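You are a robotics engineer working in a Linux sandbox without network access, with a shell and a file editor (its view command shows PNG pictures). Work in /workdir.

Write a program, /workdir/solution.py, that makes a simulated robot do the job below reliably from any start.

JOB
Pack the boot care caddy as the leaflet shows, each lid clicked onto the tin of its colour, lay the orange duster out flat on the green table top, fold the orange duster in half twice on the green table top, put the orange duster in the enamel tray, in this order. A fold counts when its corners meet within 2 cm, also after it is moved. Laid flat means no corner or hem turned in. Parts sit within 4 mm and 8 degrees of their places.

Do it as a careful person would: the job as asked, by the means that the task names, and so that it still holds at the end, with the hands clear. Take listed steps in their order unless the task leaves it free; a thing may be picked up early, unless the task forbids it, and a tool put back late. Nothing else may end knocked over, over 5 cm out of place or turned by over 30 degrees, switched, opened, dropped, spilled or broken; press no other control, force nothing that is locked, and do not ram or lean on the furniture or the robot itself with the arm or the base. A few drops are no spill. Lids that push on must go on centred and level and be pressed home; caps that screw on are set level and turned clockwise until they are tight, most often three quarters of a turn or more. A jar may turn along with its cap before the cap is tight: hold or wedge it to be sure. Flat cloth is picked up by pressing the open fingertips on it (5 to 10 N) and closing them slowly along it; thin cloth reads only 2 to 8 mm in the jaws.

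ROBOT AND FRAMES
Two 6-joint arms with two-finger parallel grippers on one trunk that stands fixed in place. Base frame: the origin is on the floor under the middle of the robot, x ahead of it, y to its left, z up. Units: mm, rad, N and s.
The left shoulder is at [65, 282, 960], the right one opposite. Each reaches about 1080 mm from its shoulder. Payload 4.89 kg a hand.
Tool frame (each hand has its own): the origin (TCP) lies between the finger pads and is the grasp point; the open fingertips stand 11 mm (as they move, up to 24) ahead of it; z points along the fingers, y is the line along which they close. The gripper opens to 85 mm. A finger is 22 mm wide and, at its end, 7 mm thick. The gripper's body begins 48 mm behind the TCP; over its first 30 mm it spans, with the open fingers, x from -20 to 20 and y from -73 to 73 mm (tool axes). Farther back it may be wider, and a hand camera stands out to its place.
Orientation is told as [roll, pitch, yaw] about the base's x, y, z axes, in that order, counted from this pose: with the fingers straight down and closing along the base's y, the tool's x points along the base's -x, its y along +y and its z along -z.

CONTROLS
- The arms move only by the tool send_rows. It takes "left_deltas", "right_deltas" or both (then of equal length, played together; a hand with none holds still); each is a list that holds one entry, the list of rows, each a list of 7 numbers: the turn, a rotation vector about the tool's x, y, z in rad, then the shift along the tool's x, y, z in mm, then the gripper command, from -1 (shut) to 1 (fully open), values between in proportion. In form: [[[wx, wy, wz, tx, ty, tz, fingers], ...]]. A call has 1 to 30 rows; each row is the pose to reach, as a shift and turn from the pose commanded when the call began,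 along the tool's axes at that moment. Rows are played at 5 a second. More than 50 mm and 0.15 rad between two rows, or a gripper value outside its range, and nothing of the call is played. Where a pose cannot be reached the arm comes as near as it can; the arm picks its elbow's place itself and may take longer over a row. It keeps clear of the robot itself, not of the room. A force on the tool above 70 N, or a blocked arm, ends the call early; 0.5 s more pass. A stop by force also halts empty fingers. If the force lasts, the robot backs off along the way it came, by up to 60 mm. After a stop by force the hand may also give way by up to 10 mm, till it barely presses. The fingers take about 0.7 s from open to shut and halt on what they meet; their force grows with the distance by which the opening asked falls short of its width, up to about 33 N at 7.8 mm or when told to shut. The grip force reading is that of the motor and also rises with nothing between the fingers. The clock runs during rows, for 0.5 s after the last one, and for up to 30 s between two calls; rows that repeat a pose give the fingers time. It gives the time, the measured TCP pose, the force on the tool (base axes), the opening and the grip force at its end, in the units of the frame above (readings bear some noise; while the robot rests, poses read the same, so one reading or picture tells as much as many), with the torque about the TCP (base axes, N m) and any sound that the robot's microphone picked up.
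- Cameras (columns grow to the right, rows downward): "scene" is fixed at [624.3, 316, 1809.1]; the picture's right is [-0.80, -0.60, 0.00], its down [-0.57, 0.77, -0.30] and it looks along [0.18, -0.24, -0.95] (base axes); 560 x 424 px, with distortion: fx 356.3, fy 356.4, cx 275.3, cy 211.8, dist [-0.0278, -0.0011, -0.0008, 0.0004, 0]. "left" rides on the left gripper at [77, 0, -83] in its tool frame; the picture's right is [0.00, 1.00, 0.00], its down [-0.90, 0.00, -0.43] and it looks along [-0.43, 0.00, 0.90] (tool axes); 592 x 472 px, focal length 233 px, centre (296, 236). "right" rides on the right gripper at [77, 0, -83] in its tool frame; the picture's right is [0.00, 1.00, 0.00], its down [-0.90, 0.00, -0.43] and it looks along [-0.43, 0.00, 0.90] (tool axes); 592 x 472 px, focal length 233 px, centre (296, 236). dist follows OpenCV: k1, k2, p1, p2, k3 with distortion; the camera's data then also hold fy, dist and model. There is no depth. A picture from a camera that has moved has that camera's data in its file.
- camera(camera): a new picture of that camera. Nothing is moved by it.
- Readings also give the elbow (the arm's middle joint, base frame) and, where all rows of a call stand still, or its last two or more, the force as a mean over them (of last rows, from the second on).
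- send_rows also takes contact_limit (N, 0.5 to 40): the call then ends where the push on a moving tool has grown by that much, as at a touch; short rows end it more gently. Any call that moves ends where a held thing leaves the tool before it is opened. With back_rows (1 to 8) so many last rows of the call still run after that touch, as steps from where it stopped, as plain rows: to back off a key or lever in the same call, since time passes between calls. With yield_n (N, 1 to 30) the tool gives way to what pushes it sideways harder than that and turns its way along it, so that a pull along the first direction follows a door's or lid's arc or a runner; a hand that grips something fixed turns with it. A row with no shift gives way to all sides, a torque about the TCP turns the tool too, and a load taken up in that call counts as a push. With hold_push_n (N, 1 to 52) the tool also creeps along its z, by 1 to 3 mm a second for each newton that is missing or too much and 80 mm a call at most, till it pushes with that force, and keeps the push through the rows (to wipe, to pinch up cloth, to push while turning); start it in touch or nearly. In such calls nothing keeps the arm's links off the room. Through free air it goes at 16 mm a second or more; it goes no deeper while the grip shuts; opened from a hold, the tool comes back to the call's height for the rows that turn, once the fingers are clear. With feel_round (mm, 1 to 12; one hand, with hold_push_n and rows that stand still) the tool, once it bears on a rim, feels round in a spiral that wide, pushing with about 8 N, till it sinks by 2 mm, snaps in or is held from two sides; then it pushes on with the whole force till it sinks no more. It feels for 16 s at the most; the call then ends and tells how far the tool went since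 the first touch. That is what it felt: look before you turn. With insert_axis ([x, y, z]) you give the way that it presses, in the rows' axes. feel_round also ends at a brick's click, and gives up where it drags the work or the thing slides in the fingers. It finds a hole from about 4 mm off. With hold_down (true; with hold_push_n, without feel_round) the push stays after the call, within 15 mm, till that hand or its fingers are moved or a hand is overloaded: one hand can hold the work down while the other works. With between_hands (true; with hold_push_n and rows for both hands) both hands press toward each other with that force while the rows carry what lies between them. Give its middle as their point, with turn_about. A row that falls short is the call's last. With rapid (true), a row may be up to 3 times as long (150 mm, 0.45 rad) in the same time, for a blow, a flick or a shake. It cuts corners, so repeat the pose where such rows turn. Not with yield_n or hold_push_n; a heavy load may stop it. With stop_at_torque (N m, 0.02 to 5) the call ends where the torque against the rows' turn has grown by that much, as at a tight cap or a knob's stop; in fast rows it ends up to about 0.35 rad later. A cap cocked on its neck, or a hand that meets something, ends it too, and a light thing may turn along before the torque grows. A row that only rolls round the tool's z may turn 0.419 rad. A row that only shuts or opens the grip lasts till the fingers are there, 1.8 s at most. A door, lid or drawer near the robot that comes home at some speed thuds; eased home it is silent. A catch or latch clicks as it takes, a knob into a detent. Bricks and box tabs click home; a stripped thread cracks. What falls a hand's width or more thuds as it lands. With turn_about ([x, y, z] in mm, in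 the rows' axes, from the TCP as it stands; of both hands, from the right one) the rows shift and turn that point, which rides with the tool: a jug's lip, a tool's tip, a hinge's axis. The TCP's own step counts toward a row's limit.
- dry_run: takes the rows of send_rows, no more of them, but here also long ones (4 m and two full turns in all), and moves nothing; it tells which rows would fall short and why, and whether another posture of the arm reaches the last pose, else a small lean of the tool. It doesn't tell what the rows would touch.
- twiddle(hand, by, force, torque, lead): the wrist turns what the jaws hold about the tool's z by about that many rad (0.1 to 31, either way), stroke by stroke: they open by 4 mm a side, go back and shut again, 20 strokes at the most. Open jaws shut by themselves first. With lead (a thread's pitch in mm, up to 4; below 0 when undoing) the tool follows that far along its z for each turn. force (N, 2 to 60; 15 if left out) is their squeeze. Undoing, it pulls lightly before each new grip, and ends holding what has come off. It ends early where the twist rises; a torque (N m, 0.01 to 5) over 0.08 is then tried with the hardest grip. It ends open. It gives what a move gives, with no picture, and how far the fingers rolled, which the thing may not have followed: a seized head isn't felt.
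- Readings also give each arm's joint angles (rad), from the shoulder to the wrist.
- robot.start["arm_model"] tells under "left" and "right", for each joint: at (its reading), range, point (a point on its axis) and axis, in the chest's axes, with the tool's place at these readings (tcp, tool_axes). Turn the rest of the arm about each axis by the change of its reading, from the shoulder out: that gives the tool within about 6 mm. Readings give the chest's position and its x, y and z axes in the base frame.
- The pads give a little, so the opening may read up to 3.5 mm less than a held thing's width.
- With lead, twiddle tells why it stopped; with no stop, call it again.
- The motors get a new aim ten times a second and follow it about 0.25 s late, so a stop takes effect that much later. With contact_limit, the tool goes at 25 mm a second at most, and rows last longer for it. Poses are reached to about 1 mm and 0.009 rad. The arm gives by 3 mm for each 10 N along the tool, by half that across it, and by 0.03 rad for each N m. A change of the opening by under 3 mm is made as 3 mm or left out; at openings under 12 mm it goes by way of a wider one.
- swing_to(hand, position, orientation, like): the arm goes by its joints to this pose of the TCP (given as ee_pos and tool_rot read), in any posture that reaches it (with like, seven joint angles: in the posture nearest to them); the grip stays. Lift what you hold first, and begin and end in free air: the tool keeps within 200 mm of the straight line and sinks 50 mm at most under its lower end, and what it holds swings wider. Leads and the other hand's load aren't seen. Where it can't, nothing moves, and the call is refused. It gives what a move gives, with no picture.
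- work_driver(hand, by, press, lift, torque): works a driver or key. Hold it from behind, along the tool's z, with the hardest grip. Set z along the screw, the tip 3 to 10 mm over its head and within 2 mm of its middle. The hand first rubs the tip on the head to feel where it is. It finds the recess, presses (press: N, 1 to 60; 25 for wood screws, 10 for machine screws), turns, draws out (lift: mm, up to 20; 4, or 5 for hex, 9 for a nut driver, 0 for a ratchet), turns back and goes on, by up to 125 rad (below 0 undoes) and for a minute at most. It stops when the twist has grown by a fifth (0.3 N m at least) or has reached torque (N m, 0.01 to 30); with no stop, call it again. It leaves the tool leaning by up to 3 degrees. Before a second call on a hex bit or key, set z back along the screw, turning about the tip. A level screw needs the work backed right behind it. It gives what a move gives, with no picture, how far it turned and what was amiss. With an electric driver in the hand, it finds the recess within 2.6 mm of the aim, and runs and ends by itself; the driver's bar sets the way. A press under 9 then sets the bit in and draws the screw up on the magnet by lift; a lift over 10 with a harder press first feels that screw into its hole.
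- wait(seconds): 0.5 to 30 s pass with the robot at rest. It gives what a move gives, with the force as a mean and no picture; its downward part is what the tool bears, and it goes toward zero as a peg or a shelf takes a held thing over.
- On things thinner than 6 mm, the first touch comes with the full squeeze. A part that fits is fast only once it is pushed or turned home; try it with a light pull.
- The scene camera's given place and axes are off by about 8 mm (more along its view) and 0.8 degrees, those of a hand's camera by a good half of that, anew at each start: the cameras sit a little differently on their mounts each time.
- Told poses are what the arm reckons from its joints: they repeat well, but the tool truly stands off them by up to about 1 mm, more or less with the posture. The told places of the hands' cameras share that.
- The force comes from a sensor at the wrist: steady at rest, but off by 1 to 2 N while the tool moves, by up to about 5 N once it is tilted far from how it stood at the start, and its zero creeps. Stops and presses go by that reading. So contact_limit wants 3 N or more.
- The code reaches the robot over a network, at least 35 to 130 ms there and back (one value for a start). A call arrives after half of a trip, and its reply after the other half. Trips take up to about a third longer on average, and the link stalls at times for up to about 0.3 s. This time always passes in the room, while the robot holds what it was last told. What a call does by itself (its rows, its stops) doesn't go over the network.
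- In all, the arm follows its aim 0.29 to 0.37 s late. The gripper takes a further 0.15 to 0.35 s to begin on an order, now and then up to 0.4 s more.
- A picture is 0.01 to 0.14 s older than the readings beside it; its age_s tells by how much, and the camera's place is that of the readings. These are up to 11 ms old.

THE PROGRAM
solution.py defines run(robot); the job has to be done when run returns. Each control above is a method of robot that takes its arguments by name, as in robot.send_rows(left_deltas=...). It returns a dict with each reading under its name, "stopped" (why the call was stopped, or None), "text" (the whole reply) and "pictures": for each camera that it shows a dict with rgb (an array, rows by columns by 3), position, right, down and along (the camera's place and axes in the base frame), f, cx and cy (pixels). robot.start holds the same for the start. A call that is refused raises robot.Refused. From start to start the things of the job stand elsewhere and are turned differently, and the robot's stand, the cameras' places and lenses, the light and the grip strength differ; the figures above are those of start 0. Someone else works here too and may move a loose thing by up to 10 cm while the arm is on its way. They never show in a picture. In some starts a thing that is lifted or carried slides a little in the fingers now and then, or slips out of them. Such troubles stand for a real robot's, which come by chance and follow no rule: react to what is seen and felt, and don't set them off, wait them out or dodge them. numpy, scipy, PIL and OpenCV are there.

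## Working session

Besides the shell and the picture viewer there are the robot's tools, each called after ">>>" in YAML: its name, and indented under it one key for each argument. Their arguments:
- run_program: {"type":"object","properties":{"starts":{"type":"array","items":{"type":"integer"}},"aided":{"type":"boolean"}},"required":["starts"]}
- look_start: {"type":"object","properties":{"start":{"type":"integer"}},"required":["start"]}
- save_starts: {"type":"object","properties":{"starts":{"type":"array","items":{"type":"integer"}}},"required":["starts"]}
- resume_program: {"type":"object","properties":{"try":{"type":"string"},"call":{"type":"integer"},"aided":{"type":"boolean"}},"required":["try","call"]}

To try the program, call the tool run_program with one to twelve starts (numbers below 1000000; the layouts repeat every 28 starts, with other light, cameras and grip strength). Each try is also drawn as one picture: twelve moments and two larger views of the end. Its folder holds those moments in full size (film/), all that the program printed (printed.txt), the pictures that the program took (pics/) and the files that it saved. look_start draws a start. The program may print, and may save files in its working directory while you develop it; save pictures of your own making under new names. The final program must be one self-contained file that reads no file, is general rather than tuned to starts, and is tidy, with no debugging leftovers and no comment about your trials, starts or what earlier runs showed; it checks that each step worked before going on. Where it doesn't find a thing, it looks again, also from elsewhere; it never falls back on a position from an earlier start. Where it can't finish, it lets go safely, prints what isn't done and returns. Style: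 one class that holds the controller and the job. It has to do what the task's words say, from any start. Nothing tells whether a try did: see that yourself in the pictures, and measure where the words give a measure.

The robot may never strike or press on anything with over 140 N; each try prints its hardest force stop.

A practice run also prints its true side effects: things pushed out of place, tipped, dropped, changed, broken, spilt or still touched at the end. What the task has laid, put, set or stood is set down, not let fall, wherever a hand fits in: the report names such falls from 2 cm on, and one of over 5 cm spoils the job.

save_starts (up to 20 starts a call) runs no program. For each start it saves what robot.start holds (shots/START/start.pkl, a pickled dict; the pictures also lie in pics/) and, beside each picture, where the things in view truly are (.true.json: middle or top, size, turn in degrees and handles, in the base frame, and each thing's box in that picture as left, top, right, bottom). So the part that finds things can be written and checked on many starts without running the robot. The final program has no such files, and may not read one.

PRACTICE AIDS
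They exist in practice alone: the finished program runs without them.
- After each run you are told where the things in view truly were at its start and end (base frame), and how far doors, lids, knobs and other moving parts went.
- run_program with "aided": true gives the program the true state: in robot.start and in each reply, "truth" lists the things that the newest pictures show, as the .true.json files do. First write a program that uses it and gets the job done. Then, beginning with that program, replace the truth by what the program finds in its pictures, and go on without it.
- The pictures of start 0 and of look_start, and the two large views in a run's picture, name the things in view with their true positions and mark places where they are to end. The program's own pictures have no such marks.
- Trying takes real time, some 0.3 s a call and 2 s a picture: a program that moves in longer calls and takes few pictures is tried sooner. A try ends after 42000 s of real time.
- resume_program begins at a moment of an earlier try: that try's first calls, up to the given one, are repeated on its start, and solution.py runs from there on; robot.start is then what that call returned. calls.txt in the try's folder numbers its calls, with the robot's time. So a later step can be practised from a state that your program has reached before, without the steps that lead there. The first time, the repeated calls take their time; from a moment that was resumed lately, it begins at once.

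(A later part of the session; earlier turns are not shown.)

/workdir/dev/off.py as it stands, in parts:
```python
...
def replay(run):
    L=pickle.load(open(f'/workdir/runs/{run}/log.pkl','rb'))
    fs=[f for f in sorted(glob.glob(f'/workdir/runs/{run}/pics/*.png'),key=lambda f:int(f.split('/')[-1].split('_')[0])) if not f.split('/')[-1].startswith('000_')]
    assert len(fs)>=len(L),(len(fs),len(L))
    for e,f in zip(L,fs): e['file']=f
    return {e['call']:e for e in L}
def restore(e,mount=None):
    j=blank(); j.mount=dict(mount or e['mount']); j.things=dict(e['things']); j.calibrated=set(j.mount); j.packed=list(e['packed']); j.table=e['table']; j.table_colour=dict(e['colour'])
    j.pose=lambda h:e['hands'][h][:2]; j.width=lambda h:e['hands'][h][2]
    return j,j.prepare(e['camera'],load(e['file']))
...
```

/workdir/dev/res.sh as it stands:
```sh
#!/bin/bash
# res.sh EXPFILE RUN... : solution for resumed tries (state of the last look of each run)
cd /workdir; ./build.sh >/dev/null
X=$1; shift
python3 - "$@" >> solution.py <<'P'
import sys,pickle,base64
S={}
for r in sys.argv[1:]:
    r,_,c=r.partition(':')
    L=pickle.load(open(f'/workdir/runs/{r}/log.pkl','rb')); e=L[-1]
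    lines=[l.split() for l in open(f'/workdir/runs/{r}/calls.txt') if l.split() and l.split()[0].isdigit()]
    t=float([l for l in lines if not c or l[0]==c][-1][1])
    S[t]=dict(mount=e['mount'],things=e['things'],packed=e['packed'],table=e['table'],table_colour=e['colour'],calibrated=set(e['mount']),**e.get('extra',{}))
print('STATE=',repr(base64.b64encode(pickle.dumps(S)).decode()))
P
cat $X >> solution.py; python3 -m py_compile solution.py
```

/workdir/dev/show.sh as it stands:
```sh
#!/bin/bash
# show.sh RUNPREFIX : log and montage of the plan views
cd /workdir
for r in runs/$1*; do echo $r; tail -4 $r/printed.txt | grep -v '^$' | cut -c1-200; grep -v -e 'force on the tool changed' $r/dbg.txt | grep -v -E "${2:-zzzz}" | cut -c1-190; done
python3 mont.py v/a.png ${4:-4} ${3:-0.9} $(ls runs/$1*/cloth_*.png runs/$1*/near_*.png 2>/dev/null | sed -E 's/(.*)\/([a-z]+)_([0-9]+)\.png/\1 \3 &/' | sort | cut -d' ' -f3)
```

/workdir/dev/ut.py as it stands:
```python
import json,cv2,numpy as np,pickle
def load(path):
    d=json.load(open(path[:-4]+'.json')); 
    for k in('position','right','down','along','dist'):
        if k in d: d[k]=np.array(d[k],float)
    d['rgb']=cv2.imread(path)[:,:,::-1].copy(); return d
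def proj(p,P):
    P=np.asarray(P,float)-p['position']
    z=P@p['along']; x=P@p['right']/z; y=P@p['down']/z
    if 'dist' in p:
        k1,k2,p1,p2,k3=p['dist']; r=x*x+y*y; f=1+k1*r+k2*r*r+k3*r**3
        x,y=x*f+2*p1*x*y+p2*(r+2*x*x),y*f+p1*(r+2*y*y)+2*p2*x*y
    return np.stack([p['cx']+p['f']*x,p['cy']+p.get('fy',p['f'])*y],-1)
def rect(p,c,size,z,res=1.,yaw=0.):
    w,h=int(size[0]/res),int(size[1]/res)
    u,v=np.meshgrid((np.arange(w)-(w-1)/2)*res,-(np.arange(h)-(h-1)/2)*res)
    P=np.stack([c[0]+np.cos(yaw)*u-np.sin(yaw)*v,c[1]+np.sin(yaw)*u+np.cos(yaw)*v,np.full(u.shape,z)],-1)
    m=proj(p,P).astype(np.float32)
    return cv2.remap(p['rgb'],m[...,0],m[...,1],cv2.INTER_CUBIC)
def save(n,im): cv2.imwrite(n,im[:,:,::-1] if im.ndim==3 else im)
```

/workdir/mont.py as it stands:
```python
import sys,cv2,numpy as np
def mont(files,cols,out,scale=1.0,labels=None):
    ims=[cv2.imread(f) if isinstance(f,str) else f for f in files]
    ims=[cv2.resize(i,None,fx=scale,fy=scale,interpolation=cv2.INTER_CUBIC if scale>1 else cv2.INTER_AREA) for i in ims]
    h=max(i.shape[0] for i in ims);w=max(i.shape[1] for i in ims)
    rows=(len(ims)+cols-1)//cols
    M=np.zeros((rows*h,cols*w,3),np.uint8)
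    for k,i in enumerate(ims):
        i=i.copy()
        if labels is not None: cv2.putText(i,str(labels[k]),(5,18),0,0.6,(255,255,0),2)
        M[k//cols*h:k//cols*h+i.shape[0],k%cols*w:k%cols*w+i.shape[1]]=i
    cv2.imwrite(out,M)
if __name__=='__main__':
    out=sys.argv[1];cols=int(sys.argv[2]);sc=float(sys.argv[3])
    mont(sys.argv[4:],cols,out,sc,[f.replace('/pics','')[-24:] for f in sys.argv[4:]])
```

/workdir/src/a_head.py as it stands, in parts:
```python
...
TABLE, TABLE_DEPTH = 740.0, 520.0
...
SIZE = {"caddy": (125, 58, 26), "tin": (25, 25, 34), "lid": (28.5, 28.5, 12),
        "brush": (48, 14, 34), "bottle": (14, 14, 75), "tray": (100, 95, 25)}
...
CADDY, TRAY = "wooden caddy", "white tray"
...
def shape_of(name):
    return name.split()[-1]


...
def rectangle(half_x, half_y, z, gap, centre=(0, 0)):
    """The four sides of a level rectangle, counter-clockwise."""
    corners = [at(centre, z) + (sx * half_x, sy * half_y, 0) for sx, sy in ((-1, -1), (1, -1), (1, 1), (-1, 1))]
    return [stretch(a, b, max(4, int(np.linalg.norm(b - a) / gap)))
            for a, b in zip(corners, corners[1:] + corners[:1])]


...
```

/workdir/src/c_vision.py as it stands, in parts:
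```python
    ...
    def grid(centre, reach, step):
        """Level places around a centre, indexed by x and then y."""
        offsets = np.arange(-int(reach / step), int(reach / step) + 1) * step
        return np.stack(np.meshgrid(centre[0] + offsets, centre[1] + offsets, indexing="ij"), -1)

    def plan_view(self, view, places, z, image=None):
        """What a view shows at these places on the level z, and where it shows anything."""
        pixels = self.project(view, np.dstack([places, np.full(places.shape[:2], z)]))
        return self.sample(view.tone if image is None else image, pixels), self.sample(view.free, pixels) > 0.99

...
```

```bash
cd /workdir && cat src/c_vision.py | sed -n 1,140p; cat dev/x.sh dev/sh.sh build.sh; cat dev/stroke.inc; ls dev; ls
```

```text
    # ---------------------------------------------------------------- pictures

    def prepare(self, camera, picture):
        """Turns a picture into a view, with its colours measured against the green of the table."""
        rgb = cv2.GaussianBlur(np.asarray(picture["rgb"], np.float32), (0, 0), 0.7) + 8
        sample = rgb[::3, ::3].reshape(-1, 3)
        red, blue = (np.log(sample[:, k] / sample[:, 1]) for k in (0, 2))
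        green = (red + blue < -0.2) & (red < -0.06) & (blue < 0.03) & (sample[:, 1] > 50)
        if green.sum() > 300:
            self.table_colour[camera] = np.median(sample[green], 0)
        image = (rgb / self.table_colour.get(camera, (120, 150, 125))).astype(np.float32)
        log = np.log(image)
        view = SimpleNamespace(
            camera=camera, image=image, lens=picture,
            tone=np.dstack([log[..., 0] - log[..., 1], log[..., 2] - log[..., 1], log[..., 1]]),
            slopes=[cv2.Sobel(image, cv2.CV_32F, 1 - k, k, scale=1 / 8) for k in (0, 1)],
            hands={hand: (*self.pose(hand), self.width(hand)) for hand in SIDE})
        self.aim(view)
        return view

    def camera_pose(self, view, mount):
        axes = np.array([view.lens[key] for key in ("right", "down", "along")], float).T
        return np.array(view.lens["position"], float) + axes @ mount[:3], axes @ turn(mount[3:])

    def aim(self, view):
        """Places a view's camera by what is known of its mount, and masks its own gripper."""
        view.eye, view.axes = self.camera_pose(view, self.mount.get(view.camera, np.zeros(6)))
        hidden = np.zeros(view.image.shape[:2], np.uint8)
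        if view.camera in SIDE:
            position, axes, width = view.hands[view.camera]
            for hull in hand_hulls(width):
                pixels = self.project(view, position + hull @ axes.T)
                cv2.fillConvexPoly(hidden, cv2.convexHull(pixels.round().astype(np.int32)), 1)
            margin = 9 if view.camera in self.calibrated else 25
            hidden = cv2.dilate(hidden, cv2.getStructuringElement(cv2.MORPH_ELLIPSE, (margin, margin)))
        hidden[:2] = hidden[-2:] = hidden[:, :2] = hidden[:, -2:] = 1
        view.free = 1 - hidden.astype(np.float32)

    def project(self, view, points, camera=None):
        eye, axes = camera or (view.eye, view.axes)
        local = (points - eye) @ axes
        depth = np.maximum(local[..., 2], 5)
        x, y = np.clip(local[..., 0] / depth, -9, 9), np.clip(local[..., 1] / depth, -9, 9)
        lens = view.lens
        if "dist" in lens:
            k1, k2, p1, p2, k3 = lens["dist"]
            r = np.minimum(x * x + y * y, 2)
            gain = 1 + r * (k1 + r * (k2 + r * k3))
            x, y = (x * gain + 2 * p1 * x * y + p2 * (r + 2 * x * x),
                    y * gain + 2 * p2 * x * y + p1 * (r + 2 * y * y))
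        return np.stack([lens["cx"] + lens["f"] * x, lens["cy"] + lens.get("fy", lens["f"]) * y], -1) - 0.5

    @staticmethod
    def sample(image, pixels):
        grid = pixels.reshape(-1, pixels.shape[-2], 2).astype(np.float32)
        values = cv2.remap(image, grid, None, cv2.INTER_LINEAR)
        return values.reshape(pixels.shape[:-1] + image.shape[2:])

    @staticmethod
    def grid(centre, reach, step):
        """Level places around a centre, indexed by x and then y."""
        offsets = np.arange(-int(reach / step), int(reach / step) + 1) * step
        return np.stack(np.meshgrid(centre[0] + offsets, centre[1] + offsets, indexing="ij"), -1)

    def plan_view(self, view, places, z, image=None):
        """What a view shows at these places on the level z, and where it shows anything."""
        pixels = self.project(view, np.dstack([places, np.full(places.shape[:2], z)]))
        return self.sample(view.tone if image is None else image, pixels), self.sample(view.free, pixels) > 0.99

    @staticmethod
    def likeness(tone, colour):
        """From 0 to 1, how well tones fit a named colour."""
        red, blue, light = tone[..., 0], tone[..., 1], tone[..., 2]
        tests = {
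            "table": lambda: ramp(red, 0.11, 0.05) * ramp(red, -0.25, -0.15) * ramp(abs(blue), 0.16, 0.09),
            "green": lambda: ramp(red, 0.07, 0.0),
            "red": lambda: ramp(red, 0.22, 0.3) * ramp(blue, -0.06, 0.03),
            "black": lambda: (ramp(red, 0.04, 0.09) * ramp(blue, 0.03, 0.08) * ramp(red - blue, 0.2, 0.1)
                              * ramp(light, 0.15, 0.0)),
            "yellow": lambda: ramp(red, 0.08, 0.14) * ramp(red, 0.5, 0.4) * ramp(light, -0.15, 0.0)
                              * ramp(red - blue + 0.5 * light, 0.2, 0.28) * ramp(red - blue, 0.06, 0.12),
            "pale": lambda: ramp(red, 0.04, 0.09) * ramp(red, 0.42, 0.32) * ramp(light, 0.02, 0.12),
            "orange": lambda: ramp(red, 0.25, 0.38) * ramp(blue, 0.08, -0.02),
            "cloth": lambda: ramp(red + 0.28 * np.minimum(light, 0), 0.25, 0.38) * ramp(blue, 0.08, -0.02),
            "brown": lambda: ramp(red, 0.3, 0.45) * ramp(light, 0.1, -0.1),
            "white": lambda: ramp(red, 0.05, 0.1) * ramp(blue, -0.02, 0.05) * ramp(light, -0.05, 0.1)}
        return tests[colour]()

    # ---------------------------------------------------------------- fitting shapes to edges

    def in_sight(self, view, points, others):
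        """Which points lie in the picture, with neither the gripper nor one of the others before them."""
        shown = self.sample(view.free, self.project(view, points)) > 0.99
        rays = points + unit(view.eye - points) * np.arange(4, 100, 4)[:, None, None]
        for name, (position, axes) in others.items():
            shown &= distance_to(shape_of(name), (rays - position) @ axes).min(0) > 1.5
        return shown

    def contrast(self, view, pixels, normals, signs):
        """Strength of the picture's edge across the normals."""
        slope = sum(self.sample(view.slopes[k], pixels) * normals[:, k, None] for k in (0, 1))
        return np.where(signs == 0, np.linalg.norm(slope, axis=-1), 1.7 * signs * slope[..., 2])

    def fit(self, view, name, pose, freedoms, others=None, slight=()):
        """Fits a thing's pose to a view. A freedom is a shift and turn, searched that far either way;
        the slight ones are only refined."""
        position, axes = pose
        searched, freedoms = len(freedoms), np.array([*freedoms, *slight], float)
        for reach in (None, None, 3.0, 2.0, 2.0):
            local, tangents, signs = outline(name, (view.eye - position) @ axes)
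            shown = self.in_sight(view, position + local @ axes.T, others or {})
            if shown.sum() < (35 if name == CADDY else 14):
                return None
            local, tangents, signs = local[shown], tangents[shown], signs[shown]
            arms = local @ axes.T
            pixels = self.project(view, position + arms)
            along = unit(self.project(view, position + arms + tangents @ axes.T) - pixels)
            normals = np.stack([-along[:, 1], along[:, 0]], 1)
            motions = np.array([freedom[:3] + np.cross(freedom[3:], arms) for freedom in freedoms])
            if reach is None:
                trials = np.array(list(itertools.product(np.linspace(-1, 1, 9), repeat=searched)))
                moved = self.project(view, position + arms + np.tensordot(trials, motions[:searched], 1))
                merit = np.sqrt(ramp(self.contrast(view, moved, normals, signs), 0.02, 0.3)).mean(1)
                change = trials[np.argmax(merit - 0.004 * (trials ** 2).sum(1))] @ freedoms[:searched]
                freedoms = freedoms / 2.5
            else:
                steps = np.arange(-reach - 0.5, reach + 0.75, 0.5)
                profile = self.contrast(view, pixels + steps[:, None, None] * normals, normals, signs)
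                peak = (profile[1:-1] >= profile[:-2]) & (profile[1:-1] > profile[2:])
                best = 1 + np.argmax(peak * profile[1:-1] * np.exp(-(steps[1:-1, None] / reach) ** 2), 0)
                before, top, after = (profile[best + k, np.arange(len(best))] for k in (-1, 0, 1))
                offsets = steps[best] + np.clip(0.25 * (after - before) / (2 * top - before - after + 1e-9), -1, 1)
                trust = ramp(top, 0.025, 0.12) * peak.any(0)
                rates = np.sum((self.project(view, position + arms + motions) - pixels) * normals, -1).T
                amounts = np.zeros(len(freedoms))
                for _ in range(6):
                    weights = trust / (1 + ((offsets - rates @ amounts) / 0.6) ** 2)
                    amounts = np.linalg.solve(rates.T * weights @ rates + 0.02 * np.eye(len(amounts)),
                                              rates.T * weights @ offsets)
                change = amounts @ freedoms
#!/bin/bash
# x.sh TEMPLATE RUN:call 'python assignments'
cd /workdir; (cat dev/lab2.py; echo "$3"; cat dev/$1.tmpl) > dev/cur.py; dev/res.sh dev/cur.py $2
#!/bin/bash
cd /workdir; dev/show.sh $1 "TRAY|stance|pressed|caddy|bench|'left': array|pushed|${2:-zzz}" ${3:-0.8} ${4:-4} | grep -v -E '^ +(File|~|self\.|return|raise|\^)' | sed -E 's/ r=[0-9]+//; s/area [0-9]+ centre \[[^]]*\] cut [A-Za-z]+//; s/ @ [0-9]+$//; s/, /,/g; s/ +/ /g; s/array//g'
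#!/bin/bash
cd /workdir
if [ "$1" = final ]; then cat src/[a-y]_*.py | grep -v '#DBG' > solution.py; else cat src/[a-z]_*.py > solution.py; fi
python3 -m py_compile solution.py && wc -l solution.py
def stroke(j,pin,start,end,force=3.0,opening=0.0,across=False,pitch=0.0):
    pin,start,end=(np.array(p,float) for p in (pin,start,end))
    u=unit(end-start); hand='left' if u@j.bench.aside>0 else 'right'; other=OTHER[hand]
    away=unit(-u-0.8*SIDE[hand]*j.bench.aside)
    sp=(heading(-away),0.45*np.cross(at(-away,0),UP))
    ss=(heading(-u)+(SIDE[hand]*np.pi/2*(1 if across else 0)),pitch*np.cross(at(-u,0),UP))
    if abs(j.posture(hand,(at(start,TABLE),tool_axes(ss[0])))[2])>2.5: ss=(ss[0]+np.pi,ss[1])
    j.P('stroke',hand,pin,start,end,'gap',j.gap({other:j.leaned(other,at(pin,TABLE),turn(sp[1])@tool_axes(sp[0])),hand:j.leaned(hand,at(start,TABLE),turn(ss[1])@tool_axes(ss[0]))}))
    j.park(hand)
    j.sweep({other:(at(pin,TABLE+120),*sp)},{other:(at(pin,TABLE+25),*sp)},step=45,opening=0,settle=1)
    j.sweep({other:(at(pin,TABLE+3),*sp)},contact_limit=5)
    j.press(other,15,4,hold_down=True)
    j.sweep({hand:(at(start,TABLE+120),*ss)},{hand:(at(start,TABLE+20),*ss)},step=45,opening=opening,settle=1)
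    j.sweep({hand:(at(start,TABLE+2),*ss)},contact_limit=4)
    j.press(hand,force,3); j.dbg2('down')
    n=int(np.linalg.norm(end-start)/12)+1; p,a=j.pose(hand)
    j.play({hand:[(p+at(end-start,0)*min(k/n,1),a,opening) for k in range(1,n+2)]},hold_push_n=force,insert_axis=(-UP@a).tolist())
    j.dbg2('stroked')
    j.rise([hand]); j.rise([other]); j.park(hand)
colstat.py
cur.py
e1.py
e2.py
e3.py
ed.py
f_cloth_v1.txt
f_cloth_v2.txt
kin0.py
lab.py
lab2.py
nip.inc
off.py
res.sh
sh.sh
show.sh
stroke.inc
t1.py
t10.py
t11.py
t12.py
t13.py
t14.py
t15.py
t16.py
t17.py
t18.py
t19.py
t2.py
t20.py
t3.py
t4.py
t5.py
t6.py
t7.py
t8.py
t9.py
ut.py
x.sh
x1.py
x10.tmpl
x11.tmpl
x12.tmpl
x13.tmpl
x14.tmpl
x15.tmpl
x16.tmpl
x17.tmpl
x18.tmpl
x19.tmpl
x2.py
x20.tmpl
x21.tmpl
x22.tmpl
x3.py
x4.py
x5.py
x6.py
x7.py
x8.py
x9.tmpl
xlib.py
__pycache__
build.sh
dev
mont.py
pics
runs
shots
solution.py
src
start0
v
```

```bash
cd /workdir && ls runs | tail -30; ls runs/044_start196 | head -50; cat dev/res.sh dev/lab2.py dev/show.sh; sed -n '/def pinch_corners/,/def fold_first/p' dev/f_cloth_v2.txt | head -220
```

```text
036_start126
037_start126
038_start115
039_start115
040_start115
041_start115
042_start115
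043_start115
044_start196
044_start197
044_start198
044_start200
044_start201
044_start203
044_start205
044_start207
044_start213
044_start215
044_start219
044_start223
045_start115
046_start196
047_start196
048_start196
049_start196
050_start115
051_start115
052_start115
053_start115
054_start115
calls.txt
cloth_159.png
cloth_176.png
cloth_188.png
cloth_203.png
cloth_205.png
cloth_229.png
cloth_239.png
cloth_247.png
cloth_255.png
cloth_263.png
cloth_271.png
cloth_279.png
cloth_287.png
cloth_295.png
cloth_303.png
cloth_311.png
cloth_319.png
cloth_327.png
cloth_335.png
cloth_343.png
cloth_351.png
cloth_359.png
cloth_367.png
cloth_375.png
cloth_383.png
cloth_391.png
cloth_399.png
cloth_407.png
cloth_415.png
cloth_423.png
cloth_431.png
cloth_439.png
cloth_447.png
cloth_455.png
dbg.txt
film
film.png
log.pkl
pics
printed.txt
solution.py
#!/bin/bash
# res.sh EXPFILE RUN... : solution for resumed tries (state of the last look of each run)
cd /workdir; ./build.sh >/dev/null
X=$1; shift
python3 - "$@" >> solution.py <<'P'
import sys,pickle,base64
S={}
for r in sys.argv[1:]:
    r,_,c=r.partition(':')
    L=pickle.load(open(f'/workdir/runs/{r}/log.pkl','rb')); e=L[-1]
    lines=[l.split() for l in open(f'/workdir/runs/{r}/calls.txt') if l.split() and l.split()[0].isdigit()]
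    t=float([l for l in lines if not c or l[0]==c][-1][1])
    S[t]=dict(mount=e['mount'],things=e['things'],packed=e['packed'],table=e['table'],table_colour=e['colour'],calibrated=set(e['mount']),**e.get('extra',{}))
print('STATE=',repr(base64.b64encode(pickle.dumps(S)).decode()))
P
cat $X >> solution.py; python3 -m py_compile solution.py
def snap(j,tag,hands=('right',),box=(200,380,206,386)):
    for h in hands:
        v=j.look(h); a,b,c,d=box
        im=cv2.resize(np.ascontiguousarray(np.asarray(v.lens['rgb'])[a:b,c:d,::-1]),(440,440),interpolation=cv2.INTER_CUBIC)
        cv2.imwrite(f'near_{j.robot.n:03}.png',cv2.putText(im,h+' '+tag,(3,432),0,.6,(0,255,255),1))
    d=TRUTH['orange duster']; j.P('SNAP',tag,'open',d['lies_open'],'top',d['top_z']-740,(DT()-(0,0,740)).astype(int).tolist(),'@',d['call'])
def wrapsnap(name,after=True,hands=('right',),box=(170,350,206,386)):
    f=getattr(Job,name)
    def g(s,*a,**k):
        r=f(s,*a,**k); snap(s,name,hands,box); return r
    setattr(Job,name,g)
HANG=False
#!/bin/bash
# show.sh RUNPREFIX : log and montage of the plan views
cd /workdir
for r in runs/$1*; do echo $r; tail -4 $r/printed.txt | grep -v '^$' | cut -c1-200; grep -v -e 'force on the tool changed' $r/dbg.txt | grep -v -E "${2:-zzzz}" | cut -c1-190; done
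python3 mont.py v/a.png ${4:-4} ${3:-0.9} $(ls runs/$1*/cloth_*.png runs/$1*/near_*.png 2>/dev/null | sed -E 's/(.*)\/([a-z]+)_([0-9]+)\.png/\1 \3 &/' | sort | cut -d' ' -f3)
    def pinch_corners(self, corners, swings, clear=20.0):
        """Pinches a corner with each of these hands; where the cloth does not rise, tries the other way across."""
        for twist, opening in ((0, 48), (np.pi / 2, 48), (0, 72)):
            if self.pinch({hand: (corner.tip + (18 + opening / 2) * corner.inward, corner.inward, swings[hand])
                           for hand, corner in corners.items() if hand not in self.pinched},
                          opening, 0.0 if twist else 0.5, twist, clear):
                return
        raise RuntimeError("the duster's corner was not caught")

    def check_grip(self):
        if any(self.width(hand) < 0.8 for hand in self.pinched):
            raise RuntimeError("the duster is not in the fingers")

    def inward(self, hand):
        """The heading from a pinching hand into the cloth."""
        return split(self.pose(hand)[1])[1] - self.pinched[hand]

    def let_go(self, hands):
        self.play({hand: [(*self.pose(hand), opening) for opening in (15.0, 30.0, 40.0, 40.0, 40.0)] for hand in hands})
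        for hand in hands:
            del self.pinched[hand]
        self.rise(hands)

    def carry(self, *stations, **options):
        """Leads the pinching hands through stations: {hand: (place, heading of the pinch)}. They turn as far
        as the wrists allow, and two hands lean away from each other as far as the arms need."""
        yaws, full = {hand: split(self.pose(hand)[1])[1] for hand in stations[0]}, []
        neutral = {hand: yaws[hand] + self.posture(hand, self.pose(hand))[2] - self.posture(hand, self.pose(hand))[1]
                   for hand in yaws}
        for station in stations:
            for hand, (place, inward) in station.items():
                middle = neutral[hand] + self.posture(hand, (place, DOWNWARD))[1]
                yaws[hand] = np.clip(yaws[hand] + wrap(inward + self.pinched[hand] - yaws[hand]), middle - 2.7, middle + 2.7)
            leans = dict.fromkeys(station, np.zeros(3))
            for lean in np.arange(0, 0.6, 0.06) if len(station) == 2 else ():
                apart = unit(station["left"][0] - station["right"][0])
                leans = {hand: lean * SIDE[hand] * np.cross(UP, apart) for hand in SIDE}
                if self.gap({hand: self.leaned(hand, station[hand][0], turn(leans[hand]) @ tool_axes(yaws[hand]))
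                             for hand in SIDE}) > 30:
                    break
            full.append({hand: (place, yaws[hand], leans[hand]) for hand, (place, _) in station.items()})
        stopped = self.sweep(*full, **options)
        self.check_grip()
        if stopped and "contact_limit" not in options:
            raise RuntimeError(stopped)
        return stopped

    def span(self):
        return (self.tip("left") - self.tip("right"))[:2] if len(self.pinched) == 2 else np.zeros(2)

    def hang(self, place, height, across, inwards=None):
        """Lifts the pinched duster so high and takes it to a place, with the line from the right hand
        to the left one heading across, and the pinches on these headings."""
        hands, span = list(self.pinched), self.span()
        middle, half = np.mean([self.tip(hand)[:2] for hand in hands], 0), np.linalg.norm(span) / 2
        swing = wrap(across - heading(span)) if half else 0.0
        before = {hand: self.inward(hand) for hand in hands}
        turns = {hand: swing + (wrap(inwards[hand] - swing - before[hand]) if inwards else 0) for hand in hands}

        def station(share, level):
            return {hand: (at(middle + share * (place - middle) + SIDE[hand] * half * toward(heading(span) + share * swing),
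                              TABLE + level), before[hand] + share * turns[hand]) for hand in hands}

        self.carry(station(0, 100), step=20)
        self.carry(*[station(share, height) for share in np.linspace(0, 1, 5)], settle=2)

    def lay(self, origin, direction, course, slack=0.0):
        """Leads the hanging duster along a course of distances from an origin and heights over the table."""
        span = self.span() - slack * unit(self.span())
        self.carry(*[{hand: (at(origin + along * direction + SIDE[hand] * span / 2, TABLE + height), self.inward(hand))
                      for hand in self.pinched} for along, height in course], step=25, settle=1)
        self.dbg2('laid')  #DBG

    def trail(self, end, direction, length):
        """Drags out on the table a duster that hangs by up to length, until the hands are at the end."""
        self.lay(end, direction, [(-length - 70, length + 15), (10 - length, length - 35), (-20, 22), (0, 12)])
        self.duster = end - direction * length / 2

    # ---------------------------------------------------------------- laying the duster flat

    def hold_tray(self, hand):
        """Presses on the tray's floor, so that cloth which has caught on its rim does not take it along."""
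        outward = unit((self.things[TRAY][0] - self.shoulder(hand)) * (1, 1, 0))
        place = self.things[TRAY][0] - 25 * outward
        stance = heading(outward), 0.6 * np.cross(outward, UP)
        self.sweep({hand: (place + 150 * UP - 60 * outward, *stance)}, {hand: (place + 25 * UP, *stance)},
                   opening=0, step=45, settle=1)
        self.sweep({hand: (place - 3 * UP, *stance)}, contact_limit=5)
        self.press(hand, 35, 5, hold_down=True)

    def lift_heap(self, seen, attempt):
        """Pinches the heaped duster off its middle and draws it up clear of the table; gives the hand."""
        hand = min(SIDE, key=lambda hand: np.linalg.norm(seen.centre - self.shoulder(hand)[:2]))
        tray, axes = self.things[TRAY]
        corners = [corner for corner in self.corners(seen.rim)
                   if distance_to("tray", (at(corner.tip, TABLE + 9) - tray) @ axes) > 20
                   and self.stances(hand, corner.tip + 42 * corner.inward, corner.inward, 0, 48)]
        corners.sort(key=lambda corner: np.linalg.norm(corner.tip - self.bench.centre))
        inward = unit(seen.centre - self.bench.centre)
        corners.append(SimpleNamespace(tip=seen.centre - 60 * inward, inward=inward))
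        corner = corners[attempt % len(corners)]
        caught = (distance_to("tray", (np.c_[seen.rim, 0 * seen.rim[:, 0] + TABLE + 9] - tray) @ axes).min() < 15
                  and np.linalg.norm(tray - self.shoulder(OTHER[hand])) < 1110)
        if caught:
            self.sweep({hand: (at(corner.tip, TABLE + 160), 0.0, np.zeros(3))}, step=45)
            self.hold_tray(OTHER[hand])
        self.pinch_corners({hand: corner}, {hand: 0.0}, clear=45)
        place = self.tip(hand)
        self.carry({hand: (at(place, TABLE + 170), self.inward(hand))}, step=18)
        self.carry({hand: (at(place, TABLE + 400), self.inward(hand))})
        if caught:
            self.move(OTHER[hand], raised(self.pose(OTHER[hand]), 60))
        self.park(OTHER[hand])
        return hand

    def pinch_trailing(self, hand, direction, reach, swing):
        """With the other hand still holding, finds the corner that trailed after a lay and pinches it."""
        expected = self.tip(OTHER[hand])[:2] + reach
        seen = self.silhouette(self.look_at(hand, at(expected, TABLE), 300, opening=85), expected)
        self.dbg_cloth(seen)  #DBG
        if seen is None:
            raise RuntimeError("the duster's corner is not to be seen")
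        self.pinch_corners({hand: self.corner(seen.rim, np.argmin(seen.rim @ direction))}, {hand: swing})

    def open_out(self, seen, attempt):
        """Gets two neighbouring corners of the heaped duster into the hands. Dragged from any point, it trails
        a corner; dragged from that corner and that point, it trails the next corner."""
        first = self.lift_heap(seen, attempt)
        second, side = OTHER[first], SIDE[first]
        end, direction, _ = self.site(patch((-340, -200), (-50, 50)), patch((-440, 30), (-100, 100)),
                                      {first: [(0, 0), (-400, 0)], second: [(-280, 0)]}, side * 1.3)
        self.carry({first: (at(end - 420 * toward(direction), TABLE + 390), self.inward(first))}, settle=2)
        self.trail(end, toward(direction), 350)
        self.pinch_trailing(second, toward(direction), -280 * toward(direction), 0.0)
        direction = heading(self.bench.ahead) - 0.4 * side
        end = self.bench.centre + 80 * toward(direction)
        self.hang(end - 315 * toward(direction), 285, direction + np.pi / 2)
        self.trail(end, toward(direction), 245)
        self.let_go([first])
        self.pinch_trailing(first, toward(direction), 230 * toward(direction + np.pi - 0.5 * side), -0.5 * side)

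    def spread(self, end):
        """Stretches the duster between two neighbouring corners and lays it out toward the robot,
        letting go so far from the table's edge."""
        edge, ahead, aside = self.bench.edge, self.bench.ahead, self.bench.aside
        place, length = edge + 275 * ahead, SHEET - 50
        self.hang(place, length + 45, heading(aside), {hand: heading(-side * aside) for hand, side in SIDE.items()})
        self.carry({hand: (at(place + SIDE[hand] * 135 * aside, TABLE + length + 45), self.inward(hand)) for hand in SIDE},
                   contact_limit=4)
        self.dbg2('taut')  #DBG
        self.dbg_hang()  #DBG
        self.lay(edge, ahead, [(275, length + 12), (185, length - 45), (end, 22)], slack=6)
        self.let_go(list(SIDE))
        self.duster = edge + (end + 100) * ahead

    def draw_back(self):
        """Slides the duster that hangs over the table's edge onto the bench, by its far corners."""
        ahead, aside, rim = self.bench.ahead, self.bench.aside, self.see_duster().rim
        tips = {hand: rim[np.argmax(rim @ (ahead + side * aside))] for hand, side in SIDE.items()}
        middle, half = np.mean(list(tips.values()), 0), np.linalg.norm(tips["left"] - tips["right"]) / 2
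        along = unit(tips["left"] - tips["right"])
        self.slide({hand: (middle + side * (half - 20) * along - 20 * toward(heading(along) - np.pi / 2),
                           self.bench.centre + side * (half - 20) * aside + (SHEET / 2 - 20) * ahead)
                    for hand, side in SIDE.items()})
        self.duster = self.bench.centre

    def find_hem(self, seen):
        """The best pair of corners that look like the ends of a hem and lie side by side for the hands."""
        best = None
        for a, b in itertools.permutations(self.corners(seen.rim), 2):
            edge = seen.rim[np.arange(a.index, a.index + (b.index - a.index) % len(seen.rim)) % len(seen.rim)]
            along, length = unit(b.tip - a.tip), np.linalg.norm(b.tip - a.tip)
            bow = abs((edge - a.tip) @ (-along[1], along[0])).max()
            forward = along @ self.bench.aside
            flaw = (abs(length - SHEET) + bow + a.blunt + b.blunt + 20 * (abs(a.angle - np.pi / 2) + abs(b.angle - np.pi / 2)))
            cost = flaw + 20 * (forward > 0)
            self.P('hem', a.tip, b.tip, round(length), round(bow), round(flaw)) if flaw < 150 else 0  #DBG
            if abs(forward) > 0.6 and flaw < 90 and (best is None or cost < best.cost):
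                best = SimpleNamespace(cost=cost, left=b if forward > 0 else a, right=a if forward > 0 else b)
        return best

    def pinch_hem(self, hem):
        corners = {"left": hem.left, "right": hem.right}
        self.pinch_corners(corners, {hand: wrap(heading(-SIDE[hand] * self.bench.aside) - heading(corner.inward))
                                     for hand, corner in corners.items()})

    def flatten(self, seen):
        """Gets a hem of the duster into the hands and lays the duster out from it. Once it lies nearly open,
        the pinched corners are left hanging over the table's edge, where they unroll."""
        hem = self.find_hem(seen)
        if hem:
            self.pinch_hem(hem)
        else:
            self.open_out(seen, next(self.lifts))
        if hem and seen.area > 0.6 * SHEET ** 2:
            self.spread(-20)
            self.draw_back()
        else:
            self.spread(45)

    # ---------------------------------------------------------------- folding

    def frame(self, seen):
        """The rectangle round the outline: its axes nearest to the bench's, its sides, how much of it
        the duster fills and how far the outline stays from its corners."""
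        box = cv2.boxPoints(cv2.minAreaRect(seen.rim.astype(np.float32))).astype(float)
        sides = np.roll(box, 1, 0) - box
        ahead, aside = (sides[np.argmax(unit(sides) @ axis)] for axis in (self.bench.ahead, self.bench.aside))
        depth, width = np.linalg.norm(ahead), np.linalg.norm(aside)
        return SimpleNamespace(ahead=unit(ahead), aside=unit(aside), depth=depth, width=width, fill=seen.area / depth / width,
                               miss=np.linalg.norm(seen.rim - box[:, None], axis=-1).min(1).max())

    def tip_over(self, direction, reach):
        """Lets go of a crease and nudges what stood between the fingers forward, without rubbing on it."""
        hands = list(self.pinched)
        self.pinched.clear()
        self.play({hand: [(*self.pose(hand), opening) for opening in (14.0, 26.0, 26.0, 26.0)] for hand in hands})
        self.play({hand: [(self.pose(hand)[0] + at(direction * share * reach, rise), self.pose(hand)[1], 26.0)
                          for share, rise in ((0.1, 7), (0.3, 10), (0.5, 10), (0.75, 10), (1, 12), (1, 20))] for hand in hands})
        self.rise(hands)
```

```bash
cd /workdir && for s in 196 203 205 215; do ls runs/044_start$s/cloth_*.png | head -6; done > /tmp/l.txt; python3 mont.py v/a.png 6 0.62 $(cat /tmp/l.txt)
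```

```text
(no output)
```

View /workdir/v/a.png

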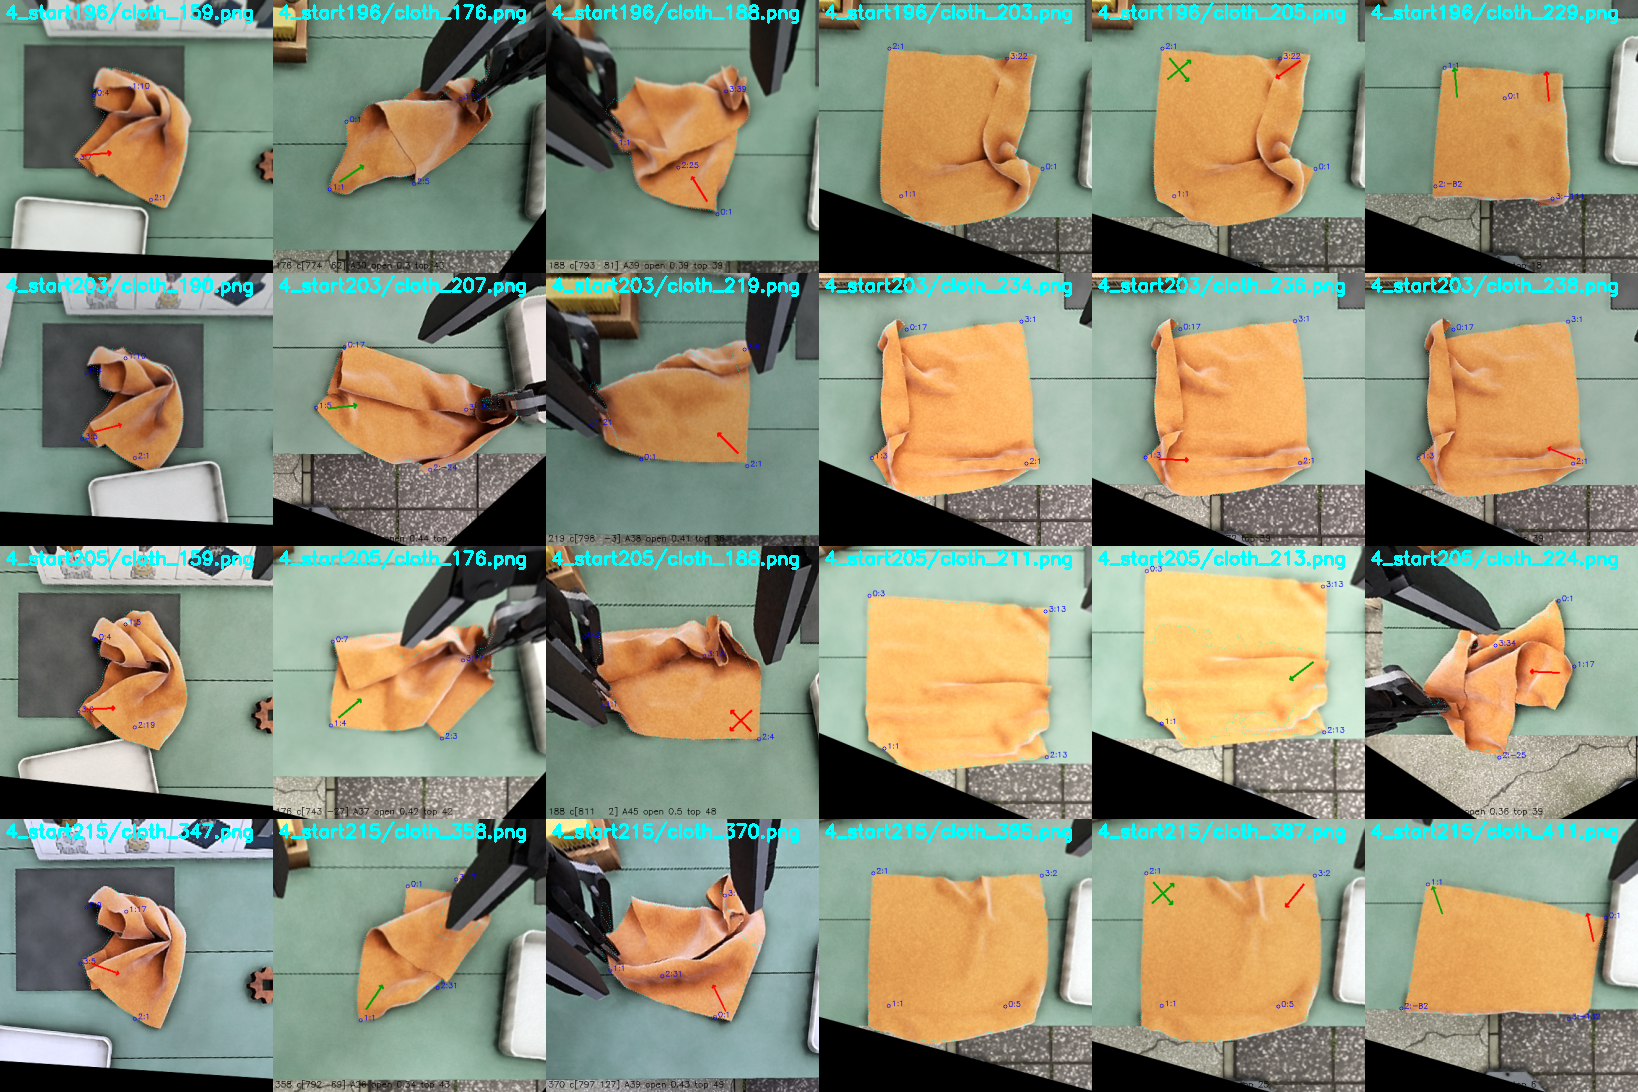

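```bash
cd /workdir && cat dev/off.py | head -60; ls runs/044_start196/film | head -20; grep -n -E "bench|CLOTH" runs/044_start196/dbg.txt | head -12 | cut -c1-220; sed -n '/def bare_table/,/^    def /p;/def look_at/,/^    def /p;/def look(/,/^    def /p' src/*.py
```

```text
import sys,json,pickle,glob,time,numpy as np,cv2
sys.path.insert(0,'/workdir/dev'); sys.path.insert(0,'/workdir')
from ut import load
from mont import mont
np.set_printoptions(precision=2,suppress=True,linewidth=200)
src=''.join(open(f).read() for f in sorted(glob.glob('/workdir/src/[a-y]_*.py')))
exec(compile(src,'sol','exec'),globals())
NAMES={'boot care caddy':'wooden caddy','black polish tin':'black tin','red polish tin':'red tin','green polish tin':'green tin','black tin lid':'black lid','red tin lid':'red lid','green tin lid':'green lid','black shoe brush':'black brush','yellow shoe brush':'yellow brush','leather oil bottle':'oil bottle'}
def truth(s):
    T={}
    for c in ['scene','left','right']:
        for t in json.load(open(f'/workdir/shots/{s}/pics/000_{c}.true.json'))['things']: T[NAMES.get(t['name'],t['name'])]=t
    return T
CAM=np.array([[0,1,0],[-0.9024,0,-0.4309],[-0.4309,0,0.9024]]).T
def blank():
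    j=Job.__new__(Job); j.table_colour={}; j.mount={}; j.things={}; j.table=None; j.calibrated=set(); j.dbg_hand=lambda *a:None; j.dbg_caddy=lambda *a:None; j.packed=[]; j.packer='left'; j.state={'chest position':[0,0,960.]}; return j
def getview(j,path,width=85):
    p=load(path); cam=path[:-4].split('_')[-1]
    A=np.array([p['right'],p['down'],p['along']]).T; R=A@CAM.T; pos=p['position']-R@LENS
    j.pose=lambda h:(pos,R); j.width=lambda h:width
    return j.prepare(cam,p)
def draw(j,view,fits,scale=1,mask=True):
    im=np.ascontiguousarray(np.asarray(view.lens['rgb'])[:,:,::-1]); im=cv2.resize(im,None,fx=scale,fy=scale,interpolation=cv2.INTER_CUBIC)
    if mask:
        cs,_=cv2.findContours(cv2.resize((view.free<.5).astype(np.uint8),None,fx=scale,fy=scale),cv2.RETR_LIST,cv2.CHAIN_APPROX_SIMPLE); cv2.drawContours(im,cs,-1,(255,0,255),1)
    for n,f in fits.items():
        if f is None: continue
        px=(j.project(view,f.pose[0]+f.local@f.pose[1].T)+.5)*scale-.5
        for q in px: cv2.circle(im,tuple(np.round(q*16).astype(int)),8,(255,255,0),-1,cv2.LINE_AA,4)
        cv2.putText(im,f'{n} {f.support:.2f}',tuple((px.mean(0)+[-30,-15*scale]).astype(int)),0,.4,(0,0,255),1)
    return im
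def replay(run):
    L=pickle.load(open(f'/workdir/runs/{run}/log.pkl','rb'))
    fs=[f for f in sorted(glob.glob(f'/workdir/runs/{run}/pics/*.png'),key=lambda f:int(f.split('/')[-1].split('_')[0])) if not f.split('/')[-1].startswith('000_')]
    assert len(fs)>=len(L),(len(fs),len(L))
    for e,f in zip(L,fs): e['file']=f
    return {e['call']:e for e in L}
def restore(e,mount=None):
    j=blank(); j.mount=dict(mount or e['mount']); j.things=dict(e['things']); j.calibrated=set(j.mount); j.packed=list(e['packed']); j.table=e['table']; j.table_colour=dict(e['colour'])
    j.pose=lambda h:e['hands'][h][:2]; j.width=lambda h:e['hands'][h][2]
    return j,j.prepare(e['camera'],load(e['file']))
def tpose(t,n):
    return np.array(t['centre'])-UP*SIZE[shape_of(n)][2]/2,spin(np.radians(t['yaw']))
00_0s.png
01_55s.png
02_90s.png
03_117s.png
04_168s.png
05_238s.png
06_322s.png
07_431s.png
08_595s.png
09_697s.png
10_814s.png
11_931s.png
75:156 t=254 r=483 bench [592.  52.] 8.53559193632006 25.15511901679834
76:159 t=260 r=494 CLOTH area 27095 centre [ 930.  -317.1] cut False open 0.28 top 822.0 [[997, -248, 744], [1008, -305, 750], [828, -340, 741], [893, -220, 747]] @ 159
86:176 t=306 r=726 CLOTH area 26703 centre [773.8  61.9] cut True open 0.3 top 783.0 [[798, 164, 741], [689, 191, 741], [698, 55, 745], [835, -20, 755]] @ 176
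91:188 t=333 r=924 CLOTH area 35266 centre [793.1  81. ] cut True open 0.39 top 779.0 [[668, 25, 741], [780, 189, 741], [743, 88, 765], [866, 11, 779]] @ 188
98:197 t=352 r=1063 CLOTH None open 0.18 top 1055.0 [[887, -52, 998], [868, 147, 1018], [961, 124, 811], [930, -8, 810]] @ 197
100:203 t=368 r=1126 CLOTH area 61869 centre [721.   74.2] cut True open 0.7 top 777.0 [[669, -66, 741], [625, 162, 741], [863, 181, 741], [847, -9, 762]] @ 203
101:205 t=369 r=1129 CLOTH area 61612 centre [721.2  73.6] cut False open 0.7 top 777.0 [[669, -66, 741], [625, 162, 741], [863, 181, 741], [847, -9, 762]] @ 205
116:223 t=408 r=1360 CLOTH None open 0.12 top 1061.0 [[838, 50, 810], [901, 130, 795], [867, 150, 1061], [881, -32, 1061]] @ 223
118:229 t=422 r=1431 CLOTH area 43305 centre [682.6  43.4] cut False open 0.52 top 758.0 [[745, 38, 741], [794, 135, 741], [603, 150, 658], [583, -39, 629]] @ 229
121:239 t=446 r=1494 CLOTH area 65055 centre [745.5  43.9] cut False open 0.74 top 758.0 [[857, 46, 741], [903, 145, 741], [608, 158, 743], [585, -43, 748]] @ 239
131:247 t=464 r=1544 CLOTH area 64978 centre [745.9  43.9] cut False open 0.74 top 757.0 [[857, 46, 741], [903, 145, 741], [608, 158, 742], [584, -44, 742]] @ 247
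141:255 t=481 r=1595 CLOTH area 64863 centre [745.5  44. ] cut False open 0.74 top 757.0 [[857, 46, 741], [903, 145, 741], [608, 158, 742], [584, -45, 742]] @ 255
    def look(self, camera):
        return self.prepare(camera, self.robot.camera(camera=camera)["pictures"][camera])

    def look_at(self, hand, target, distance, twist=0.0, opening=None):
    def look_at(self, hand, target, distance, twist=0.0, opening=None):
        """Takes a picture of a place from above, with the hand twisted so far from the arm's heading."""
        bearing = self.posture(hand, (target, tool_axes(0)))[1]
        outward = spin(bearing)[:, 1]
        for lean in np.radians(np.arange(0, 60, 4)):
            axes = turn(-lean * outward) @ tool_axes(bearing + twist)
            pose = target - axes @ (distance * np.array([-0.17, 0, 0.985]) + LENS), axes
            pose = raised(pose, max(TABLE + 135 - pose[0][2], 0))
            if self.reaches(hand, pose, 5):
                break
        while self.table and self.room(pose, 85, {}) < 25:
            pose = pose[0] - 10 * self.table.axes[:, 1], pose[1]
        self.travel(hand, pose, TABLE + 135, opening=opening, settle=2)
        return self.look(hand)

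    def bare_table(self, views, places):
    def bare_table(self, views, places):
        """Where any of the views shows the green of the table."""
        bare = np.zeros(places.shape[:2], bool)
        for view in views:
            tone, shown = self.plan_view(view, places, TABLE)
            green = shown & (self.likeness(tone, "table") > 0.8)
            bare |= ndimage.binary_opening(green, iterations=2)
        return bare

    def map_table(self, views):
def look(self,c):
    v=_look(self,c)
    LOG.append(dict(call=self.robot.n,camera=c,hands=v.hands,mount=dict(self.mount),things=dict(self.things),packed=list(self.packed),table=self.table,truth={k:x for k,x in TRUTH.items()},colour=dict(self.table_colour),extra=dict(bench=self.bench,duster=self.duster,crease=self.crease,pinched=dict(self.pinched),nipped=set(self.nipped))))
    pickle.dump(LOG,open('log.pkl','wb')); return v
Job.look=look
import base64
def DT():
    d=TRUTH.get('orange duster',{}); return np.array(d.get('own_corners',np.zeros((4,3))),float)
def dbg2(self,tag):
    _P(self,tag,*[f'{h} tip {self.tip(h)} F {self.force(h)} w {self.width(h)} |' for h in SIDE if self.opening[h]<60])
def dbg_cloth(self,seen,droop=None):
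    d=TRUTH.get('orange duster',{})
    _P(self,'CLOTH',seen and f'area {seen.area:.0f} centre {seen.centre} cut {seen.cut}','open',d.get('lies_open'),'top',d.get('top_z'),DT().astype(int).tolist(),'@',d.get('call'))
    if seen is None: return
    c=np.round(seen.centre); c[0]-=40*(droop is not None); pl=self.grid(c,220,1)
    im=np.ascontiguousarray(self.plan_view(seen.view,*(self.draped(pl,droop) if droop is not None else (pl,TABLE+2)),np.asarray(seen.view.lens['rgb']))[0][::-1,::-1,::-1])
    px=lambda p:(int(220-(p[1]-c[1])),int(220-(p[0]-c[0])))
    for q in seen.rim[::4]: cv2.circle(im,px(q),0,(255,255,0),-1)
    for k,q in enumerate(DT()): cv2.circle(im,px(q),3,(255,0,0),1); cv2.putText(im,f'{k}:{q[2]-740:.0f}',px(q+(0,-5,0)),0,.4,(255,0,0),1)
    cv2.putText(im,f"{self.robot.n} c{c.astype(int)} A{seen.area/900:.0f} open {d.get('lies_open')} top {d.get('top_z',0)-740:.0f}",(3,432),0,.45,(0,0,0),1)
    self.last=(im,px,f'cloth_{self.robot.n:03}.png'); cv2.imwrite(self.last[2],im)
def dbg_raw(self,*hands):
    if not RAW: return
    for h in hands:
        v=self.look(h); im=np.ascontiguousarray(np.asarray(v.lens['rgb'])[:,:,::-1]).copy()
        for k,q in enumerate(DT()): cv2.circle(im,tuple(self.project(v,q).round().astype(int).tolist()),3,(255,0,0),1)
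        im=cv2.resize(im[110:470,116:476],(440,440),interpolation=cv2.INTER_CUBIC)[::-1,::-1].copy()
        cv2.imwrite(f'near_{self.robot.n:03}.png',cv2.putText(im,h,(3,432),0,.6,(0,255,255),1))
    self.dbg_cloth(None)
RAW=True; Job.dbg_raw=dbg_raw
def dbg_tray(self,f):
    t=TRUTH.get('enamel tray',{}); _P(self,'TRAY',f and f'{f.error:.2f} {f.support:.2f} {f.shown:.2f} {f.pose[0]} {np.degrees(heading(f.pose[1][:,0])):.0f}',t.get('centre'),t.get('yaw'))
BUDGET=1000
def dbg_round(self,done):
    c=DT(); D=np.linalg.norm(c[:,None]-c,axis=-1); d=TRUTH.get('orange duster',{})
    _P(self,'ROUND done',done,'open',d.get('lies_open'),'top',d.get('top_z',740)-740,'pairs',np.sort(D[np.triu_indices(4,1)]).round())
    if self.robot.t>BUDGET and done==0: raise SystemError('budget')
Job.dbg_round=dbg_round
def dbg_hang(self):
    if HANG: self.look('scene'); self.dbg2('hang'); self.dbg_cloth(None)
HANG=True
Job.dbg_tray=dbg_tray; Job.dbg_hang=dbg_hang
def dbg_spots(self,spots,best):
    _P(self,'stance',best and {h:(round(np.degrees(wrap(w.yaw))),round(np.degrees(w.pitch))) for h,w in best[1].items()},best and round(best[0]))
    if not hasattr(self,"last"): return
    im,px,name=self.last
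    for h,(p,u,*_) in spots.items():
        cv2.arrowedLine(im,px(p-23*u),px(p+23*u),(0,0,255) if h=='right' else (0,160,0),2)
    cv2.imwrite(name,im)
Job.dbg_spots=dbg_spots
Job.dbg2=dbg2; Job.dbg_cloth=dbg_cloth
def run(robot):
    try:
        j=Job(Spy(robot))
        if robot.start['time_s']>1:
            states=pickle.loads(base64.b64decode(STATE))
            e=states[min(states,key=lambda t:abs(t-robot.start['time_s']))] if len(states)>1 else list(states.values())[0]
            for k,v in e.items(): setattr(j,k,v)
            for h in SIDE: j.opening[h]=0. if j.width(h)<12 else j.width(h)
            experiment(j)
        elif 'fresh' in globals(): fresh(j)
        else: j.run()
    except Exception: print(traceback.format_exc()[-700:])
```

```bash
cd /workdir && cat > dev/t21.py <<'E'
from off import *
ims=[]
for s in [196,197,198,200,201,203,205,207,213,215,219,223]:
    L=replay(f'044_start{s}')
    es=[e for e in L.values() if e['camera']=='scene' and len(e['packed'])==9]
    e=es[0]; j,v=restore(e)
    last=list(L.values())[-1]
    pl=j.grid((800,0),750,3)[130:380]
    im=np.ascontiguousarray(j.plan_view(v,pl,TABLE,np.asarray(v.lens['rgb']))[0][::-1,::-1,::-1])
    px=lambda p:(int((pl[-1,-1,1]-p[1])/3),int((pl[-1,-1,0]-p[0])/3))
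    b=last['extra']['bench']
    if b is not None:
        cv2.rectangle(im,px(b.centre+150),px(b.centre-150),(255,0,0),1)
        for n in (CADDY,TRAY):
            p,a=last['things'][n]; hx,hy,_=SIZE[shape_of(n)]
            cv2.polylines(im,[np.array([px(p+a@(sx*hx,sy*hy,0)) for sx,sy in((1,1),(1,-1),(-1,-1),(-1,1))])],True,(0,0,255),1)
    cv2.putText(im,f'{s} L{s%28}',(3,15),0,.5,(0,255,255),1); ims.append(im)
cv2.imwrite('/workdir/v/a.png',np.vstack([np.hstack(ims[i:i+3]) for i in range(0,12,3)]))
E
cd dev && python3 t21.py
```

```text
(no output)
```

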